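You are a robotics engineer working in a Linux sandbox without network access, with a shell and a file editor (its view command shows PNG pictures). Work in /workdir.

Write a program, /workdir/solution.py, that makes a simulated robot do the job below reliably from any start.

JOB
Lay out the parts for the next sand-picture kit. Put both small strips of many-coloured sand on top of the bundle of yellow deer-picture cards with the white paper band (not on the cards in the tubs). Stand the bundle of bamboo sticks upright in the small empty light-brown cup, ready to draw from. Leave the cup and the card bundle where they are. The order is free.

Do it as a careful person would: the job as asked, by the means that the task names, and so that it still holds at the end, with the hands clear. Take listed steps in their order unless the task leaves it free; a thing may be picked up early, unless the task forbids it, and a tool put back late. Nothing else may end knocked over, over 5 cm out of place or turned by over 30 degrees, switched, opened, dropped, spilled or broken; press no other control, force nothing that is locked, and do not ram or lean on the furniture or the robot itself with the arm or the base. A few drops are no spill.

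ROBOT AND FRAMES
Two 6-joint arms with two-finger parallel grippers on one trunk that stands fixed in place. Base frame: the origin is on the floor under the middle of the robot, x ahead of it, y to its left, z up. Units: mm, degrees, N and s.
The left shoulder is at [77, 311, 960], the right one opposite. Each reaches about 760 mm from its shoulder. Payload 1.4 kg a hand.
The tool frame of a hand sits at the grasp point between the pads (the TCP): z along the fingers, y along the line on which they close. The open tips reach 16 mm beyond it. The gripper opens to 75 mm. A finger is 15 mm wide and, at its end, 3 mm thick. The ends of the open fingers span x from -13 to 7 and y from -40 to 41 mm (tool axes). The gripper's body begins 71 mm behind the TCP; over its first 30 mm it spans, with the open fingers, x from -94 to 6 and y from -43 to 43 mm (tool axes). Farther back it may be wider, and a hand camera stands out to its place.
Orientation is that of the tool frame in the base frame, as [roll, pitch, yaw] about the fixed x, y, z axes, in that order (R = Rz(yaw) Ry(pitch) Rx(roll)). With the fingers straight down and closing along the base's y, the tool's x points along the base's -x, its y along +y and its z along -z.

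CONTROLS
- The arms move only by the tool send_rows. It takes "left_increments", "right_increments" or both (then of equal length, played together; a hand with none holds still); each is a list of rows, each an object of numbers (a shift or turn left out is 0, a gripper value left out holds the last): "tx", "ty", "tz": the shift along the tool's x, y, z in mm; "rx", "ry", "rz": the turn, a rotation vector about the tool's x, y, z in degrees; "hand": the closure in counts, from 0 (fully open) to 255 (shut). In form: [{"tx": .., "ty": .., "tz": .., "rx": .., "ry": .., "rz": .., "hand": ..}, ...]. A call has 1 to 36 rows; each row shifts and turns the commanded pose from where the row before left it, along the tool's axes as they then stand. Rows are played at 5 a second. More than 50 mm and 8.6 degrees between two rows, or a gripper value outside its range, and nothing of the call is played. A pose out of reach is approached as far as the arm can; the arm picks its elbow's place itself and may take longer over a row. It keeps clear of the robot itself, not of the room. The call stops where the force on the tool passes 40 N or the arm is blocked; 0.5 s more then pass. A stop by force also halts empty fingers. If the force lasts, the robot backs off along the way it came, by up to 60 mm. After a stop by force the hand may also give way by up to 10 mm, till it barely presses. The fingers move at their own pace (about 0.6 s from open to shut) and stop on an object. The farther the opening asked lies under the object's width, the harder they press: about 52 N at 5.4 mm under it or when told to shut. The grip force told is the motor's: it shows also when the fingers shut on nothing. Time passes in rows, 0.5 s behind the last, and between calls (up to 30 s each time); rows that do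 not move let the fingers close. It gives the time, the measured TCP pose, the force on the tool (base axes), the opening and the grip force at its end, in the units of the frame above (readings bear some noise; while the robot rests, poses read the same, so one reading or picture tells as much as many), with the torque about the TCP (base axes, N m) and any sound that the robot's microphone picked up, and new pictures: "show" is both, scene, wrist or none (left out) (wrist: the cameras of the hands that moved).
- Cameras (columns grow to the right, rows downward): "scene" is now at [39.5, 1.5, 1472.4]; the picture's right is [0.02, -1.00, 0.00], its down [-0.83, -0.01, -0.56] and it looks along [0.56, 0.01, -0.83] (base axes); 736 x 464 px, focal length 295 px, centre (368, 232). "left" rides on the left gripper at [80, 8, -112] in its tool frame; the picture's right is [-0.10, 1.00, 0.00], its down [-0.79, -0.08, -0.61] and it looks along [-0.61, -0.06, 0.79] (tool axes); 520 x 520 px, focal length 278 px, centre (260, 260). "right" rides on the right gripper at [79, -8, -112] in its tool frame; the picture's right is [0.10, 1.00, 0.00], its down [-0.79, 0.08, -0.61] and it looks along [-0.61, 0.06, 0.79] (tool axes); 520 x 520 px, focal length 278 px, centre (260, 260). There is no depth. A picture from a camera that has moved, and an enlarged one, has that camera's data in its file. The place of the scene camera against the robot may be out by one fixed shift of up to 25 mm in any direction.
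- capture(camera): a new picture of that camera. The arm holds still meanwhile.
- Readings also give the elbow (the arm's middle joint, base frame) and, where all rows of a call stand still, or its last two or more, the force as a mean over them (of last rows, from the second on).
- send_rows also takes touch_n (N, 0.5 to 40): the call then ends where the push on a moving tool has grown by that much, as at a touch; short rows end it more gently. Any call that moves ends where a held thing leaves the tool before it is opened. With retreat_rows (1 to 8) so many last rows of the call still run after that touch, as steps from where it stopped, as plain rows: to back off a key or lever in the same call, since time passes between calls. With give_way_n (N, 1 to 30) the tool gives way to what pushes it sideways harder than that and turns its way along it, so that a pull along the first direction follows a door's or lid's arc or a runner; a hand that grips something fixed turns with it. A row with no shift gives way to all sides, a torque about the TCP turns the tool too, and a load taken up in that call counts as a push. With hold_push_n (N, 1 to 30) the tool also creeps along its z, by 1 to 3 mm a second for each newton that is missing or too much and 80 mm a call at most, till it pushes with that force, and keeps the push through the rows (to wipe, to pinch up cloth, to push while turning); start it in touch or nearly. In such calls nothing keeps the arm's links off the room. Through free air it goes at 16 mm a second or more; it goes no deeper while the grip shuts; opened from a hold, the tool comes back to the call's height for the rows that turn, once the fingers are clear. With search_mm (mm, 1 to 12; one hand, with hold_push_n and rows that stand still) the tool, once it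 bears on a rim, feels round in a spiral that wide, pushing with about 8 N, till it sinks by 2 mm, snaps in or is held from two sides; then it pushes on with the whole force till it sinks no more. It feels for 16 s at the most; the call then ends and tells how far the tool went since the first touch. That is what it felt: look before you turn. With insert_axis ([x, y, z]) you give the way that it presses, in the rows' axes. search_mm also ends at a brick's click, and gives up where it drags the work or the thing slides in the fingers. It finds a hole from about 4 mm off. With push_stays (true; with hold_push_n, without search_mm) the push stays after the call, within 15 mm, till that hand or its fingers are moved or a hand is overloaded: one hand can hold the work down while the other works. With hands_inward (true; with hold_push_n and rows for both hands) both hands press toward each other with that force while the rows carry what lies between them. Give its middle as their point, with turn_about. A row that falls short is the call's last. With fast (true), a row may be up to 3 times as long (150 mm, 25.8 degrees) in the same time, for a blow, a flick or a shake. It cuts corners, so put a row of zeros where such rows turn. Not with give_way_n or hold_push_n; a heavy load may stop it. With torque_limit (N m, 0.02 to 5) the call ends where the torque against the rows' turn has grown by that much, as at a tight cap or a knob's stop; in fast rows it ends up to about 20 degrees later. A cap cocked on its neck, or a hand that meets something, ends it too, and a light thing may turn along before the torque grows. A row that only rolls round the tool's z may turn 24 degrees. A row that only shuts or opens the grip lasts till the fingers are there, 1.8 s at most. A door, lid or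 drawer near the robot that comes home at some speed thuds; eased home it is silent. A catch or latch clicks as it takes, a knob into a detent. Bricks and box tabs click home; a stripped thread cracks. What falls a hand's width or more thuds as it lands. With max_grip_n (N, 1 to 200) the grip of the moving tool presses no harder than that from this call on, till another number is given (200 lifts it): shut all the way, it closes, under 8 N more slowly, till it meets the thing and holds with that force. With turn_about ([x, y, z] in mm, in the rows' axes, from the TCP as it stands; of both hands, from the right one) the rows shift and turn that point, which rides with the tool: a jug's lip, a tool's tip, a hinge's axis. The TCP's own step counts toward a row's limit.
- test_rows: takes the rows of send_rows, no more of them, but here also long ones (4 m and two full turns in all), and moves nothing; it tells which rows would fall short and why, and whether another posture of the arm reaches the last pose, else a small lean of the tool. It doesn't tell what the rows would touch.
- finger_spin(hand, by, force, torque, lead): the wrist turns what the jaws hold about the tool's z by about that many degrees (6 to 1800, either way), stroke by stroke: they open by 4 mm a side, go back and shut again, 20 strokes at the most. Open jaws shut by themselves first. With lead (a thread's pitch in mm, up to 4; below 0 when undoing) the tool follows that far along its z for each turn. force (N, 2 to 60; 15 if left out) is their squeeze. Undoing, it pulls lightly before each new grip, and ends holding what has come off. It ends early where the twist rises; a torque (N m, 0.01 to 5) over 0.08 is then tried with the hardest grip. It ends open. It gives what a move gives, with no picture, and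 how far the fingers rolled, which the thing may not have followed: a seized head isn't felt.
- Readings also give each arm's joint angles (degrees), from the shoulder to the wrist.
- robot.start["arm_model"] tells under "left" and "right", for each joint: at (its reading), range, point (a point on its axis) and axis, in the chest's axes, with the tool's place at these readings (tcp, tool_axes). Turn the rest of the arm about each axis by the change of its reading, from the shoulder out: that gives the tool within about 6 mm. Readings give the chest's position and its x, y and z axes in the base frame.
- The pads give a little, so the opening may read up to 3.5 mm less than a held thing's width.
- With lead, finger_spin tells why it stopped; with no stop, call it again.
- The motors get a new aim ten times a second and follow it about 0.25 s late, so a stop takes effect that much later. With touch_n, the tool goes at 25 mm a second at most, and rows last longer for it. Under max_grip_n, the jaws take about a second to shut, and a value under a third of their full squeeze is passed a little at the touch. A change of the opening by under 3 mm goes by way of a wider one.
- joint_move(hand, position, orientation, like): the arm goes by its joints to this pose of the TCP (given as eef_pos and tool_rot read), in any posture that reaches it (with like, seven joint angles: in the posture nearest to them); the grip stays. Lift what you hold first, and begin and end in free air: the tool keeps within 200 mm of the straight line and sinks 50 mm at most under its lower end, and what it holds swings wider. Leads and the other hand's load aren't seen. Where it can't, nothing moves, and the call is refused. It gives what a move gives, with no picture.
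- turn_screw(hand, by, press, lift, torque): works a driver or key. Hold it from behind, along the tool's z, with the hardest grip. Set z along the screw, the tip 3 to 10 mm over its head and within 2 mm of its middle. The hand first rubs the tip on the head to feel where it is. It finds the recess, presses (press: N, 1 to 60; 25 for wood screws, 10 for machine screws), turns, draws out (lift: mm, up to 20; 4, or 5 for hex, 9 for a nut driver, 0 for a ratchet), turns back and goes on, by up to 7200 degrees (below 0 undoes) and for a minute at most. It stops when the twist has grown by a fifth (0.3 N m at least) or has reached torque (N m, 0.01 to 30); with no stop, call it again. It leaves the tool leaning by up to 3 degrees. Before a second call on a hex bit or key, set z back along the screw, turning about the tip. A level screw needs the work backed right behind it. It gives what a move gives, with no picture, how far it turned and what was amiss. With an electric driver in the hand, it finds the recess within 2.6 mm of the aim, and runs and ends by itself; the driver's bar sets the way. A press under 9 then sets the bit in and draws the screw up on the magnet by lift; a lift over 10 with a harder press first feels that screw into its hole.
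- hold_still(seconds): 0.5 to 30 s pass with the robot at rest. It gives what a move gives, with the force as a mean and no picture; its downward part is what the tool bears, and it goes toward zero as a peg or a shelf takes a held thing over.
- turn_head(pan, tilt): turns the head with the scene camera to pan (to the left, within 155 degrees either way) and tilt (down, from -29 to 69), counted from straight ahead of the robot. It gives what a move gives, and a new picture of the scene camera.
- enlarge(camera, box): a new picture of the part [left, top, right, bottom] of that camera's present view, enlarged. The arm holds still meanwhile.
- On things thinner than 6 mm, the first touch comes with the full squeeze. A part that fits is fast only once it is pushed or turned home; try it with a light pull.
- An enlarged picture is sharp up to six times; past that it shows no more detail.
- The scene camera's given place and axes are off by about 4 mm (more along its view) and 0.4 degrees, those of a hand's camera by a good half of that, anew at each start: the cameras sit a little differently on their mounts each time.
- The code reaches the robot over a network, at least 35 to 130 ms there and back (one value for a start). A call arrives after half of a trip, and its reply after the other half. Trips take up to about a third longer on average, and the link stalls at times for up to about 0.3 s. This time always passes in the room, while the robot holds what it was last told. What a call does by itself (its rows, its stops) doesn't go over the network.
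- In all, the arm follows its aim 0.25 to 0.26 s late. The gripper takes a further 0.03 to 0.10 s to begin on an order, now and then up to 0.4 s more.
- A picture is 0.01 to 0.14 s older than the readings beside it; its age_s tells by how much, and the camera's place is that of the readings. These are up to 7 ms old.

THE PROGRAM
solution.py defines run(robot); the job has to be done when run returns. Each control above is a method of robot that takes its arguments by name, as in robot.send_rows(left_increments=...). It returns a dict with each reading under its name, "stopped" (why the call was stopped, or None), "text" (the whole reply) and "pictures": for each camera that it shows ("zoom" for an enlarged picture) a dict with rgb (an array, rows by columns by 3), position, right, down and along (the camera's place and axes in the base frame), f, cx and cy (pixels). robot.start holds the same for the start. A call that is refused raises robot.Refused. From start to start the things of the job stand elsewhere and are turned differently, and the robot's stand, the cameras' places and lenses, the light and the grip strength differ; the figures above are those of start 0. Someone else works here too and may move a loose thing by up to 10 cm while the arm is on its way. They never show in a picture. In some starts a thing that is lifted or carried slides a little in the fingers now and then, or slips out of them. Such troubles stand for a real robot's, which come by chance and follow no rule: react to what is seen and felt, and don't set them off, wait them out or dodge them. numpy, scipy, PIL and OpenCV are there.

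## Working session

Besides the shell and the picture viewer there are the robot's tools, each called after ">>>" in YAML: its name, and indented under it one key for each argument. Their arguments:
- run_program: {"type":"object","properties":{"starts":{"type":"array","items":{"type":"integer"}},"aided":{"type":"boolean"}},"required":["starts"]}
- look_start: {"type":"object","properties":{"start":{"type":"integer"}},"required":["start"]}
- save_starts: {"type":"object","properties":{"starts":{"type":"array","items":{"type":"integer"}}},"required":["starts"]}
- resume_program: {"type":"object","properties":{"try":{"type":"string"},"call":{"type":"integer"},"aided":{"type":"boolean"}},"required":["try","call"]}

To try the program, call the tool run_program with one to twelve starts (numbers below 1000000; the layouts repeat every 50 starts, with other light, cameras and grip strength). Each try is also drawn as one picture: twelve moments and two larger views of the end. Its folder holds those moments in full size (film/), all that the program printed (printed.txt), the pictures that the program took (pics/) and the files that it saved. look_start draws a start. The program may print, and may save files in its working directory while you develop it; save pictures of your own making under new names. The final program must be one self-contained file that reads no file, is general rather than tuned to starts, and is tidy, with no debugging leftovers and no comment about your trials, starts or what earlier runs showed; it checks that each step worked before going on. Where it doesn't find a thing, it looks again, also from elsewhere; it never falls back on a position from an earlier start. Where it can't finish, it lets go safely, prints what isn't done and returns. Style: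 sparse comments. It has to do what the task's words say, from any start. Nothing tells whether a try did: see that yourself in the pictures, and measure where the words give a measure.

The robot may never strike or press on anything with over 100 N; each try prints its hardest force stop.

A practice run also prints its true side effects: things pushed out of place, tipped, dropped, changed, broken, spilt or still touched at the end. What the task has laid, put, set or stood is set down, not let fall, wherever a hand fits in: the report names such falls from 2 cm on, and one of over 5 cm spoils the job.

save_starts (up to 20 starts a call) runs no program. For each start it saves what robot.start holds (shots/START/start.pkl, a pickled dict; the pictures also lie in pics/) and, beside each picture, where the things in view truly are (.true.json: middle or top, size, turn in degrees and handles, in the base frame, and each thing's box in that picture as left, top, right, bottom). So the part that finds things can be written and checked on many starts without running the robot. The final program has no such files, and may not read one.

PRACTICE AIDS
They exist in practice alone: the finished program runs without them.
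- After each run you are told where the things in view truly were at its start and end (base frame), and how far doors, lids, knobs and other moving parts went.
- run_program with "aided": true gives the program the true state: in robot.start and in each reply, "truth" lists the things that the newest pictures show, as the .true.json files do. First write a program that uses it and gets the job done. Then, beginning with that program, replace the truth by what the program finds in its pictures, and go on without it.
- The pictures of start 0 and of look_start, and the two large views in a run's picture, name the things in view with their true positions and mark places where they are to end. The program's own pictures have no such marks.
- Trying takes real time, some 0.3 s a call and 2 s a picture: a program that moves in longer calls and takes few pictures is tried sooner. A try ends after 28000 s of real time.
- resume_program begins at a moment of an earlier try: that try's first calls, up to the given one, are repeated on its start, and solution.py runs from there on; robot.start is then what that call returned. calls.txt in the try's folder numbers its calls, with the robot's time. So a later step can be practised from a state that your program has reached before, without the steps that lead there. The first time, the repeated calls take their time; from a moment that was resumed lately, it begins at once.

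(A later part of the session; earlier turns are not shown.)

```bash
cd /workdir && cat src/c_arm.py
```

```text
class Setback(Exception):
    """A step did not work out; the job goes on from a fresh look."""


@dataclass
class Pose:
    p: np.ndarray
    R: np.ndarray

    def shifted(self, up=0.0, back=0.0):
        return Pose(self.p + up * UP - back * self.R[:, 2], self.R)

    def carries(self, thing):
        """A thing given in tool axes, in the counter's frame."""
        return replace(thing, foot=self.p + self.R @ thing.foot, axes=self.R @ thing.axes)

    def grips(self, thing):
        """A thing given in the counter's frame, in tool axes."""
        return replace(thing, foot=(thing.foot - self.p) @ self.R, axes=self.R.T @ thing.axes)


def forward(side, q):
    pitch = q[1] + q[2] + q[3]
    angles = np.radians([q[1], q[1] + q[2] - ELBOW_BEND, pitch])
    links = np.array([UPPER_ARM, FOREARM, WRIST])
    swing = rot(2, q[0])
    R = swing @ rot(1, pitch) @ rot(0, q[4]) @ rot(2, q[5])
    return Pose(SHOULDER[side] + swing @ [20 + links @ np.sin(angles), 0, links @ np.cos(angles)] + R @ TOOL, R)


def inverse(side, pose):
    """Joint angles with the elbow up; out of reach, those of the stretched arm."""
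    w = pose.p - pose.R @ TOOL - SHOULDER[side]
    swing = heading_of(w)
    M = rot(2, -swing) @ pose.R
    pitch = np.arctan2(M[0, 2], M[2, 2]) % (2 * np.pi)
    r, z = np.hypot(w[0], w[1]) - 20 - WRIST * np.sin(pitch), w[2] - WRIST * np.cos(pitch)
    bend = np.arccos(np.clip((r * r + z * z - UPPER_ARM ** 2 - FOREARM ** 2) / (2 * UPPER_ARM * FOREARM), -1, 1))
    lift = np.arctan2(r, z) - np.arctan2(FOREARM * np.sin(bend), UPPER_ARM + FOREARM * np.cos(bend))
    q = np.degrees([0, lift, bend, pitch - lift - bend, -np.arcsin(M[1, 2]), np.arctan2(M[1, 0], M[1, 1])])
    return q + [swing, 0, ELBOW_BEND, -ELBOW_BEND, 0, 0]


def fingertips_at(point, heading, lean):
    """The pose whose lowest fingertip edge is at the point; a positive lean tips the fingers toward heading."""
    R = rot(2, heading) @ rot(1, 180 - lean)
    p = point - R @ [-1.5, 0, TIP - 5]
    p[2] = point[2] - min((R @ [x, 0, TIP])[2] for x in (-7, 5.5))
    return Pose(p, R)


# A finger's back edge and thickness at each tool z, and balls (x, y, z, radius) for the rest of the hand.
PROFILE = ((16, -7, 3), (10, -13, 4), (4, -18, 5), (-4, -25, 7), (-13, -33, 11), (-24, -42, 17), (-37, -60, 26),
           (-48, -96, 27), (-58, -96, 27))
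FINGER = np.vstack([grid(np.linspace(back, 6, 2 + (6 - back) // 12), (0, thick), [z]) for z, back, thick in PROFILE])
BODY = np.vstack([np.c_[grid(np.linspace(-90, 2, 6), np.linspace(-40, 40, 5), [-62, -85]), np.full(60, 10)],
                  np.c_[grid([0, 25, 50, 70], [-8, 8], [-118]), np.full(8, 12)],
                  [[87, -8, -120, 22], [87, 8, -120, 22], [-44, 0, -115, 36], [-44, 0, -166, 62]]])


def hand_balls(pose, opening, load=None):
    finger = FINGER + [0, opening / 2, 0]
    balls = np.vstack([np.pad(np.vstack([finger, finger * [1, -1, 1]]), ((0, 0), (0, 1))), BODY])
    if load is not None:
        balls = np.vstack([balls, np.pad(load.foot + solid_points(load.kind) @ load.axes.T, ((0, 0), (0, 1)))])
    return pose.p + balls[:, :3] @ pose.R.T, balls[:, 3]


def solid_points(kind):
    if kind == "strip":
        return grid(np.linspace(-0.5, 0.5, 5), [-0.5, 0, 0.5], [0, 1]) * STRIP
    return round_shape(((0, 13), (20, 14), (40, 15.5), (STICKS_HEIGHT, 15.5)))[::3]


def outside(excess):
    return np.linalg.norm(np.maximum(excess, 0), axis=1) + np.minimum(excess.max(1), 0)


def body_distance(points):
    """From the robot's base plate and its shoulders."""
    plate = outside(abs(points - PLATE.mean(0)) - (PLATE[1] - PLATE[0]) / 2)
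    beyond = abs(points[:, 2] - 950) - 100
    shoulders = [np.maximum(np.hypot(*(points - s)[:, :2].T) - 60, beyond) for s in SHOULDER.values()]
    return np.min([plate, *shoulders], 0)


def distance_to(thing, points):
    q = thing.local(points)
    if thing.kind in ("cards", "strip"):
        size = CARDS if thing.kind == "cards" else STRIP
        return outside(abs(q - size[2] / 2 * UP) - size / 2)
    radius, height = (CUP[-1][1], CUP_HEIGHT) if thing.kind == "cup" else (STICKS_WIDTH / 2, STICKS_HEIGHT)
    return outside(np.stack([np.hypot(q[:, 0], q[:, 1]) - radius, abs(q[:, 2] - height / 2) - height / 2], 1))


class Scene:
    """What is known to lie on the counter."""
    CELL, CORNER, CLUTTER_HEIGHT = 3.0, np.array([-100.0, -900.0]), 14.0

    def __init__(self):
        self.cards = self.cup = self.sticks = self.dropped = None
        self.strips, self.places, self.base = [], [], np.zeros(3)
        self.clutter = np.full((350, 600), 999.0)

    @property
    def things(self):
        return [t for t in (self.cards, self.cup, self.sticks, *self.strips) if t is not None]

    @property
    def missing(self):
        kinds = [kind for kind in ("cards", "cup", "sticks") if getattr(self, kind) is None]
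        return kinds + ["strip"] * (2 - len(self.strips))

    @property
    def out_of_place(self):
        """The sticks and strips that are not at their goal, or got there only by falling."""
        things, dropped = [t for t in (self.sticks, *self.strips) if t is not None], self.dropped
        alike = [t for t in things if dropped and t.kind == dropped.kind and dropped.foot[2] > t.foot[2] + 18]
        fallen = min(alike, key=lambda t: apart(t.foot, dropped.foot), default=None)
        return [t for t in things if t is fallen or not self.is_at_goal(t)]

    def goal_of(self, thing):
        return self.cards if thing.kind == "strip" else self.cup

    def support(self, thing):
        """The cards or the cup, if the thing rests on or in them."""
        goal = self.goal_of(thing)
        return goal if goal is not None and thing.upright and distance_to(goal, thing.foot[None])[0] < 0.5 else None

    def is_at_goal(self, thing):
        if thing.kind == "sticks":
            return self.support(thing) is not None and apart(thing.foot, self.cup.foot) < 13
        alone = all(gap_between(thing, s) > -5 for s in self.strips if s is not thing)
        return alone and on_cards(self.cards, thing.points, -6)

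    def seat_sticks(self):
        if self.sticks is not None and self.support(self.sticks) is not None:
            self.sticks.foot[2] = TABLE + CUP_FLOOR

    def add(self, thing):
        if thing.kind == "strip":
            self.strips.append(thing)
        else:
            self.sticks = thing

    def remove(self, thing):
        self.strips = [s for s in self.strips if s is not thing]
        self.sticks = None if thing is self.sticks else self.sticks
        if self.dropped is not None and self.dropped.kind == thing.kind:
            self.dropped = None

    def behind_plate(self, view):
        view.cover = view.silhouette(self.base + grid(*np.linspace(PLATE[0] - 2, PLATE[1] + 2, 20).T))
        return view

    def observe(self, views):
        """Find everything anew in the head's view, or what is missing in the last of the hand views after it."""
        for kind, find in (("cards", find_cards), ("cup", find_cup), ("sticks", find_sticks)):
            if len(views) == 1 or getattr(self, kind) is None:
                setattr(self, kind, find(views[-1], getattr(self, kind)))
        self.seat_sticks()
        self.strips = []
        for view in views:
            seen = find_strips(view, self.cards)
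            self.strips += [s for s in seen if all(apart(s.foot, t.foot) > 14 for t in self.strips)]
        self.strips = sorted(self.strips, key=lambda s: apart(s.foot, (self.cards or s).foot))[:2]
        self.places += [t.foot for t in self.things if all(apart(t.foot, p) > 30 for p in self.places)]
        self.map_clutter(views[0])

    def map_clutter(self, view):
        """Distances from whatever else is coloured or dark on the counter."""
        cells = np.moveaxis(np.indices(self.clutter.shape), 0, -1)
        points = np.insert(cells * self.CELL + self.CORNER, 2, TABLE, -1)
        own = sum(view.silhouette(t.grown(1.25)) for t in self.things) + view.cover
        _, s, v = view.hsv
        uv = view.project(points).astype(np.float32)
        masks = (morph(mask & (own == 0), cv2.MORPH_OPEN, 2) for mask in ((s > 0.25) & (v > 0.25), v < 0.3))
        coloured, dark = (cv2.remap(mask.astype(np.uint8), uv, None, cv2.INTER_NEAREST) > 0 for mask in masks)
        free = ~(coloured | (dark & (points[..., 0] > 280)))
        self.clutter = (cv2.distanceTransform(free.astype(np.uint8), cv2.DIST_L2, 5) - 0.5) * self.CELL

    def room_at(self, points):
        cells = np.rint((points[..., :2] - self.CORNER) / self.CELL).astype(int)
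        cells = cells.clip(0, np.array(self.clutter.shape) - 1)
        return self.clutter[cells[..., 0], cells[..., 1]]


class Arm:
    """One arm, with a running estimate of how its joints and base differ from their readings."""

    def __init__(self, link, side, scene):
        self.link, self.side, self.scene = link, side, scene
        self.offsets = np.zeros(9)
        self.covariance = np.diag(np.array([2.5] * 6 + [10, 10, 8]) ** 2)
        self.lead = np.zeros(6)
        self.shifts, self.failed = [], []
        self.load = self.aim = None
        self.held_width, self.aligned = 0.0, False
        self.parked = np.array([95.0 if side == "left" else -95.0, -10, 100, 80, 0, 0])
        self.hand_view()

    def read(self, name):
        return self.link.readings[f"{self.side}_{name}"]

    @property
    def joints(self):
        R = Rotation.from_euler("xyz", self.read("tool_rot"), degrees=True).as_matrix()
        return inverse(self.side, Pose(np.array(self.read("eef_pos")), R))

    @property
    def opening(self):
        return self.read("opening")

    @property
    def pose(self):
        return self.pose_at(self.joints)

    def pose_at(self, q, offsets=None):
        offsets = self.offsets if offsets is None else offsets
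        pose = forward(self.side, q + offsets[:6])
        return Pose(pose.p + offsets[6:], pose.R)

    def solve(self, pose):
        return inverse(self.side, Pose(pose.p - self.offsets[6:], pose.R)) - self.offsets[:6]

    def leeway(self, pose):
        """Degrees left to the nearest joint limit; negative out of reach."""
        q = self.solve(pose)
        bend = q[2] + self.offsets[2] - JOINT_RANGE[2, 0] + 4
        return min((q - JOINT_RANGE[:, 0]).min(), (JOINT_RANGE[:, 1] - q).min(), bend)

    def own_room(self, pose, opening, load=None):
        """The hand's distance from the robot's body, both as it is and as the robot reads it."""
        if pose.p[0] > 480:
            return 99.0
        points, radii = hand_balls(pose, opening, load)
        true = (body_distance(points - self.scene.base) - radii).min()
        points, radii = hand_balls(forward(self.side, self.solve(pose)), opening)
        return min(true, (body_distance(points) - radii).min()) - 5

    def clearance(self, pose, opening, ignore=(), load=None, floor=False):
        """The hand's distance from everything known; the fingertips may touch the counter unless floor is set."""
        points, radii = hand_balls(pose, opening, load)
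        height = points[:, 2] - TABLE
        distances = [np.maximum(self.scene.room_at(points), height - Scene.CLUTTER_HEIGHT),
                     np.where(floor | (np.linalg.norm(points - pose.p, axis=1) > 62), height, 99)]
        distances += [distance_to(t, points) for t in self.scene.things if t not in ignore]
        return min((np.min(distances, 0) - radii).min(), self.own_room(pose, opening, load))

    def rows(self, path, speed):
        """Increments along a path of joint angles, eased at both ends."""
        dense = np.vstack([np.linspace(a, b, 12, endpoint=False) for a, b in zip(path, path[1:])] + [path[-1]])
        poses = [forward(self.side, q) for q in dense]
        cost = np.cumsum([0] + [max(np.linalg.norm(b.p - a.p) / speed, angle_between(a.R, b.R) / 7.5) + 1e-9
                                for a, b in zip(poses, poses[1:])])
        count = int(np.ceil(cost[-1]))
        weights = np.r_[0.5, np.ones(count - 1), 0.5] if count > 1 else np.ones(1)
        marks = np.r_[0, np.cumsum(weights)] * cost[-1] / weights.sum()
        poses = [forward(self.side, np.array([np.interp(m, cost, column) for column in dense.T])) for m in marks]
        steps = [[*((b.p - a.p) @ a.R), *(turn_between(a.R, b.R) @ a.R)] for a, b in zip(poses, poses[1:])]
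        return [dict(zip(("tx", "ty", "tz", "rx", "ry", "rz"), map(float, step))) for step in steps]

    def send(self, rows, opening=None, **options):
        if opening is not None:
            rows[0]["hand"] = int(np.clip(round(255 * (1 - opening / OPEN)), 0, 255))
        for i in range(0, len(rows), 36):
            reply = self.link.call("send_rows", **{f"{self.side}_increments": rows[i:i + 36]}, **options)
            if reply["stopped"]:
                break
        return reply

    def check(self, reply, held_up=False):
        trouble = reply["stopped"] or ("out of reach" if "out of reach" in reply["text"] else held_up and "held up")
        if trouble:
            self.relax()
        if self.load is not None and self.opening < self.held_width - 6:
            self.scene.dropped, self.load, self.aim = self.pose.carries(self.load), None, None
            raise Setback(f"the {NAMES[self.scene.dropped.kind]} slipped out of the fingers")
        if trouble:
            raise Setback(f"the {self.side} arm did not get there: {trouble}")

    def relax(self):
        """Make the present pose the commanded one, so that the hand stops pushing."""
        self.lead = np.zeros(6)
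        with suppress(Setback):
            self.link.call("joint_move", hand=self.side, position=self.read("eef_pos"),
                           orientation=self.read("tool_rot"), like=self.read("joint angles"))

    def move(self, path, speed, opening=None):
        """Through these joint angles; the command leads each joint by what its friction holds back."""
        start, path = self.joints, np.clip(path, *(JOINT_RANGE + [-3, 3]).T)
        commands = [start + self.lead]
        for a, b in zip([start, *path], path):
            lead = FRICTION * np.tanh((b - a) / FRICTION_TRAVEL) - SAG
            commands += [a + lead, b + lead]
        reply = self.send(self.rows(commands, speed), opening)
        short = path[-1] - self.joints
        self.lead = lead + 0.75 * short
        self.check(reply, abs(short).max() > 4.5 or np.linalg.norm(self.pose_at(path[-1]).p - self.pose.p) > 22)

    def line(self, goal, opening=None):
        self.move([self.solve(goal)], 10.0, opening)

    def settle(self, goal, across=1.5, vertical=2.0):
        for _ in range(5):
            error = goal.p - self.pose.p
            if np.hypot(*error[:2]) < across and abs(error[2]) < vertical:
                return
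            self.line(goal)
        if np.linalg.norm(goal.p - self.pose.p) > 3 * max(across, vertical):
            raise Setback(f"the {self.side} hand does not settle")

    def lower(self, goal, step=10.0):
        """Straight down in short steps; gives the height over the goal at which the hand came to rest."""
        while (height := self.pose.p[2] - goal.p[2]) > 1.2:
            self.line(goal.shifted(max(height - step, 0) if height > step + 3 else 0))
            if height - (self.pose.p[2] - goal.p[2]) < 0.3 * min(height, step):
                break
        return self.pose.p[2] - goal.p[2]

    def touch_down(self, goal):
        """Straight down to about the goal, till the fingertips rest on something."""
        self.lower(goal.shifted(4))
        self.line(self.pose.shifted(-5))
        for _ in range(3):
            before = self.pose
            self.line(before.shifted(-7.5))
            if before.p[2] - self.pose.p[2] < 2:
                break

    def path_is_clear(self, path, opening, margin):
        def room(pose):
            return self.clearance(pose, opening, load=self.load, floor=True)

        dense = np.vstack([np.linspace(a, b, 2 + int(abs(b - a).max() / 2)) for a, b in zip(path, path[1:])])
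        poses = [self.pose_at(q) for q in dense]
        ends = [(pose.p, room(pose) - 3) for pose in (poses[0], poses[-1])]
        return all(room(pose) >= min(margin, *(least + np.linalg.norm(pose.p - p) / 4 for p, least in ends))
                   for pose in poses)

    def above(self, pose, height, opening):
        """A reachable pose that much higher: straight up, or else partly back along the fingers."""
        for back in (0, 0.25, 0.5, 0.75, 1):
            higher = pose.shifted(height * (1 + back * pose.R[2, 2]), height * back)
            if self.leeway(higher) > 0 and self.own_room(higher, opening) > 0:
                return higher
        return self.pose_at((self.solve(pose) - np.array([0, 0.15, 0, 0, 0, 0]) * height).clip(*JOINT_RANGE.T))

    def lift(self, height, straight=16.0):
        clear = self.pose.shifted(straight)
        self.move([self.solve(clear), self.solve(self.above(clear, height - straight, self.opening))], 10.0)

    def route(self, goal, opening, must):
        def raised(q, height):
            return self.solve(self.above(self.pose_at(q), height, opening))

        start = self.joints
        options = [[]]
        for height in (25, 55, 90, 140):
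            a, b = raised(start, height), raised(goal, height)
            options += [[a, b], [a, raised((a + b) / 2, height), b]]
        a, b = raised(start, 50), raised(goal, 50)
        for lift, bend, wrist in ((20, 85, 65), (0, 90, 60)):
            c, d = (np.array([q[0], lift, bend, wrist, 0, q[5]]) for q in (start, goal))
            options += [[a, c, b], [a, d, b], [a, c, d, b]]
        for margin in (28, 15, 5):
            for via in options:
                if self.path_is_clear([start, *via, goal], opening, margin):
                    return [start, *via, goal]
        if not must:
            raise Setback(f"the {self.side} arm has no clear way")
        return [start, *options[-1], goal]

    def travel(self, goal, opening=None, must=False):
        path = self.route(self.solve(goal), max(self.opening, opening or 0), must)
        self.move(path[1:], 40.0 if self.load is None else 28.0, opening)

    def park(self):
        if abs(self.joints - self.parked).max() > 12:
            self.travel(self.pose_at(self.parked), must=True)

    def hand_view(self):
        """The newest hand picture, with the camera's place on the hand corrected."""
        view, read = View(self.link.readings["pictures"][self.side]), forward(self.side, self.joints)
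        if self.opening > OPEN - 1.5 and (shift := camera_shift(view, read.p, read.R)) is not None:
            self.shifts.append(shift)
        if self.shifts:
            view.position += read.R @ np.median(self.shifts, 0)
        return view

    def look(self):
        """A hand picture, placed by the tile joints; this also corrects the arm's offsets."""
        self.check(self.send([{}], show="wrist"))
        view, q = self.hand_view(), self.joints
        read = forward(self.side, q)

        def view_at(offsets):
            true = self.pose_at(q, offsets)
            R = true.R @ read.R.T
            return view.moved(R, true.p - R @ read.p)

        drift = np.diag(np.array([0.3, 0.4, 0.5, 0.8, 0.4, 0.4, 1, 1, 1]) ** 2)
        result = self.link.tiles.align(view_at, self.offsets, self.covariance + drift)
        if result is not None:
            self.offsets, self.covariance = result
        self.aligned = result is not None
        return self.scene.behind_plate(view_at(self.offsets))

    def set_opening(self, opening):
        self.send([{}], opening)

    def release(self):
        """Ease off first, or the opening fingers drag what they rest on."""
        self.line(self.pose.shifted(1.5))
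        self.load = None
        self.set_opening(self.opening + RELEASE + 2)

    def grip(self, force, low, high):
        self.send([{}], 0, max_grip_n=force)
        self.send([{}])
        self.held_width = self.opening
        return low < self.opening < high


class Link:
    """The robot, with its latest readings."""

    def __init__(self, robot):
        self.robot, self.readings, self.tiles = robot, dict(robot.start), None

    def call(self, name, **arguments):
        try:
            reply = getattr(self.robot, name)(**arguments)
        except self.robot.Refused as refusal:
            raise Setback(f"{name} was refused: {refusal}") from None
        self.readings.update(reply)
        return reply
```

```bash
cd /workdir && cat src/e_job.py
```

```text
class Job:
    ROUNDS, ATTEMPTS = 16, 6

    def __init__(self, robot):
        self.link, self.scene = Link(robot), Scene()
        self.arms = [Arm(self.link, side, self.scene) for side in SHOULDER]
        self.attempts = []

    def head_view(self):
        """The head camera's picture at twice its resolution."""
        picture = self.link.call("turn_head", pan=0, tilt=62)["pictures"]["scene"]
        h, w = (size // 2 for size in picture["rgb"].shape[:2])
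        parts = [[self.link.call("enlarge", camera="scene", box=[x, y, x + w, y + h])["pictures"]["zoom"]
                  for x in (0, w)] for y in (0, h)]
        rgb = np.vstack([np.hstack([part["rgb"] for part in row]) for row in parts])
        view = View({**picture, "rgb": rgb, **{key: parts[0][0][key] for key in ("f", "cx", "cy")}})
        if self.link.tiles is None:
            self.link.tiles = Tiles(view)
            self.scene.base = base_shift(view.moved(*self.link.tiles.correction))
            for arm in self.arms:
                arm.offsets[6:] = self.scene.base
        return self.scene.behind_plate(view.moved(*self.link.tiles.correction))

    def survey(self):
        """Find everything anew from the head, and with the hand cameras what it cannot see."""
        for arm in self.arms:
            arm.park()
        scene, views = self.scene, [self.head_view()]
        before = scene.things + [scene.dropped] * (scene.dropped is not None)
        scene.observe(views)
        if scene.missing:
            self.search(views, [t.foot for t in before if t.kind in scene.missing])

    def search(self, views, hints):
        scene = self.scene
        middle, visible = np.mean(scene.places or [[400, 0, TABLE]], 0), views[0].visible
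        points = grid((60, 200, 380, 560), np.arange(-720, 721, 180), [TABLE])
        points = [p for p in points if scene.room_at(p) > 40 and (p[0] > PLATE[1, 0] or abs(p[1]) > PLATE[1, 1])]
        around = grid((-60, 0, 60), (-60, 0, 60), [0])
        points.sort(key=lambda p: apart(p, middle) + 400 * visible[views[0].pixels(p + around)].mean())
        for point in (hints + points)[:10]:
            arm = self.nearest_arm(point)
            if scene.missing and apart(SHOULDER[arm.side], point) < REACH - 150:
                for other in self.arms:
                    if other is not arm:
                        other.park()
                with suppress(Setback):
                    view = self.look_at(arm, point)
                    if arm.aligned:
                        views.append(view)
                        scene.observe(views)
        for arm in self.arms:
            arm.park()

    def nearest_arm(self, point):
        return min(self.arms, key=lambda arm: apart(SHOULDER[arm.side], point))

    @staticmethod
    def look_at(arm, point, heading=None):
        arm.travel(overlook(arm, point, heading_of(point - SHOULDER[arm.side]) if heading is None else heading), OPEN)
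        return arm.look()

    def calibrate(self, arm, toward):
        """Look at the fingertips over the counter until they have shown up clearly once."""
        below = np.array([*SHOULDER[arm.side][:2], TABLE])
        for angle in (0, 25, -25, 50, -50):
            if not arm.shifts:
                with suppress(Setback):
                    self.look_at(arm, below + 330 * level(heading_of(toward - below) + angle))

    def find_again(self, view, thing, within, angle):
        """Update the thing from a hand view; if only the head has seen it time after time, go by that."""
        others = [s for s in self.scene.strips if s is not thing]
        seen = find_strips(view, self.scene.cards) if thing.kind == "strip" else [find_sticks(view, thing)]
        seen = [t for t in seen if t is not None and all(apart(t.foot, s.foot) > 12 for s in others)]
        found = min(seen, key=lambda t: apart(t.foot, thing.foot), default=None)
        if found and apart(found.foot, thing.foot) < within and angle_between(found.axes, thing.axes) <= angle:
            thing.foot, thing.axes = found.foot, found.axes
            self.scene.seat_sticks()
        elif self.tries(thing, 15) < 3:
            raise Setback(f"the {NAMES[thing.kind]} is not where it was")

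    def goal_slots(self, thing):
        if thing.kind == "strip":
            return card_slots(self.arms, thing)
        return cup_slots(self.scene.cup) if thing.upright else []

    def choose(self, arms, thing, slots):
        """(arm, grasp, slots) for going straight to the goal, or else to a spot nearer to it."""
        if choice := plan(arms, thing, slots):
            return *choice, slots
        slots = counter_slots(self.arms, thing, self.scene.goal_of(thing).foot)
        return *(plan(arms, thing, slots) or (None, None)), slots

    def bring(self, thing):
        slots = self.goal_slots(thing)
        arm, grasp, _ = self.choose(self.arms, thing, slots)
        if arm is None:
            # An arm's reach is known exactly only once it has taken a picture.
            arm = min(self.arms, key=lambda a: apart(SHOULDER[a.side], thing.foot) + 100 * a.aligned)
        self.calibrate(arm, thing.foot)
        arm.aim = grasp and grasp.pose(thing)
        self.find_again(self.look_at(arm, thing.middle, grasp and thing.heading + grasp.turn), thing, 130, 180)
        _, grasp, slots = self.choose([arm], thing, slots if thing.upright else [])
        far = apart(SHOULDER[arm.side], thing.foot) > FAR
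        doubtful = grasp is None or (far and grasp.cost > SURE_GRASP and self.tries(thing, 20) < 3)
        if thing.kind == "strip" and doubtful and (rake := plan_rake(arm, thing)):
            self.draw_nearer(arm, thing, *rake)
        elif grasp is not None:
            self.take(arm, thing, grasp)
            self.put(arm, slots)
        else:
            raise Setback(f"the {arm.side} hand cannot take the {NAMES[thing.kind]}")

    def draw_nearer(self, arm, strip, way, shift):
        """Rake a strip along the counter with the shut fingertips."""
        arm.set_opening(0)
        arm.travel(arm.above(raking(strip, *way), 40, 0))
        self.find_again(arm.look(), strip, 14, 14)
        pose = raking(strip, *way)
        arm.settle(pose.shifted(16), 2, 3)
        arm.touch_down(pose)
        rest = arm.pose.shifted(-4)
        for t in np.linspace(0, 1, 6)[1:]:
            arm.line(Pose(rest.p + t * shift, rest.R))
        arm.lift(36)
        arm.aim = None

    def take(self, arm, thing, grasp):
        scene = self.scene
        height = approach_height(thing, None)
        arm.aim = grasp.pose(thing)
        arm.travel(arm.above(arm.aim, height + 24, OPEN))
        view = arm.look()
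        # From here a lying bundle may show only its end.
        if thing.upright:
            self.find_again(view, thing, 14, 14)
        pose = grasp.pose(thing)
        arm.set_opening(grasp.opening)
        arm.settle(pose.shifted(height), 2, 3)
        if thing.kind == "strip":
            # A strip is so flat that the fingertips have to rest on what it lies on.
            arm.touch_down(pose)
        elif arm.lower(pose) < 7:
            arm.settle(pose)
        if arm.pose.p[2] - pose.p[2] > 3.5:
            raise Setback(f"the fingers did not get down beside the {NAMES[thing.kind]}")
        if not arm.grip(15 if thing.kind == "strip" else 20, grasp.width - 8, grasp.width + 5):
            raise Setback(f"the fingers missed the {NAMES[thing.kind]}")
        arm.load = grasp.load(thing) if thing.kind == "strip" else arm.pose.grips(thing)
        in_cup = thing.kind == "sticks" and scene.support(thing) is not None
        scene.remove(thing)
        arm.lift(36 + 30 * in_cup, 16 + 36 * in_cup)

    def check_goal(self, arm, goal):
        """The goal as the hand camera now sees it, or None if what it rests on has been moved."""
        scene, view = self.scene, arm.look()
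        support = scene.support(goal)
        strips = [s for s in scene.strips if scene.support(s) is not None]
        cover = np.any([view.silhouette(t.grown(1.15)) for t in (arm.pose.carries(arm.load), *strips)], 0)
        if support is None:
            if coloured_share(view, goal.grown(1.8), cover, 0) > 0.2:
                raise Setback("the spot is not bare")
            return goal
        found = (find_cards if support.kind == "cards" else find_cup)(view, support, cover)
        if found is None or found.score < 0.85 or found.seen < 0.35:
            if coloured_share(view, support.points, cover, 1) < 0.5:
                raise Setback(f"the {NAMES[support.kind]} is not where it was")
            return goal
        angle, shift = wrap(found.heading - support.heading, 180), apart(found.foot, support.foot)
        goal = Pose(found.foot, rot(2, angle)).carries(replace(goal, foot=goal.foot - support.foot))
        support.foot, support.axes = found.foot, rot(2, angle) @ support.axes
        if shift < 10 and abs(angle) < 10:
            return goal
        if support.kind == "cards":
            seen = [s for s in find_strips(view, support) if not cover[view.pixels(s.middle)]]
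            scene.strips = [s for s in scene.strips if s not in strips] + [s for s in seen if scene.support(s)]
        return None

    def put(self, arm, slots):
        scene = self.scene
        for _ in range(3):
            goal = best_goal(arm, arm.load, arm.held_width, slots)[1]
            if goal is None:
                raise Setback(f"the {arm.side} hand has no place for the {NAMES[arm.load.kind]}")
            height = approach_height(goal, scene.support(goal))
            arm.aim = pose_for(arm.load, goal)
            arm.travel(arm.above(arm.aim, height + 19, arm.opening))
            if (checked := self.check_goal(arm, goal)) is not None:
                break
            slots = self.goal_slots(goal)
        else:
            raise Setback("the goal keeps moving")
        pose = pose_for(arm.load, checked)
        arm.settle(pose.shifted(height), 1.8, 3)
        if arm.lower(pose.shifted(-1)) > 14:
            arm.lift(height / 2 + 16)
            raise Setback(f"the {NAMES[goal.kind]} met something on its way down")
        arm.release()
        scene.add(checked)
        arm.lift(36 if goal.kind == "strip" else 50)
        arm.aim = None

    def free_hands(self):
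        """Set down what is still held, and take the fingers away from whatever they are at."""
        for arm in self.arms:
            if arm.load is not None:
                held = arm.pose.carries(arm.load)
                with suppress(Setback):
                    self.put(arm, counter_slots(self.arms, held, held.foot))
            if arm.load is not None:
                arm.lower(arm.pose.shifted(TABLE - arm.pose.carries(arm.load).points[:, 2].min()))
            if arm.load is not None or arm.clearance(arm.pose, arm.opening, floor=True) < 8:
                arm.release()
                arm.lift(50)

    def tries(self, thing, within=60):
        return sum(apart(thing.foot, p) < within for p in self.attempts)

    def next_thing(self):
        """What is still to be brought and has been tried least."""
        things = [t for t in self.scene.out_of_place if self.scene.goal_of(t) is not None]
        return min((t for t in things if self.tries(t) < self.ATTEMPTS), key=self.tries, default=None)

    def work(self):
        for number in range(self.ROUNDS + 3):
            try:
                self.free_hands()
                self.survey()
                if (thing := self.next_thing()) is None or number >= self.ROUNDS:
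                    break
                self.attempts.append(thing.foot)
                self.bring(thing)
            except (Setback, ValueError, IndexError, cv2.error) as setback:
                print(f"Trying again: {setback}.")
                for arm in self.arms:
                    if arm.aim is not None:
                        arm.failed.append(arm.aim)
                        arm.aim = None
        for kind in self.scene.missing:
            print(f"Not done: a {NAMES[kind]} was not found.")
        for thing in self.scene.out_of_place:
            print(f"Not done: a {NAMES[thing.kind]} is not in its place.")


def run(robot):
    Job(robot).work()
```

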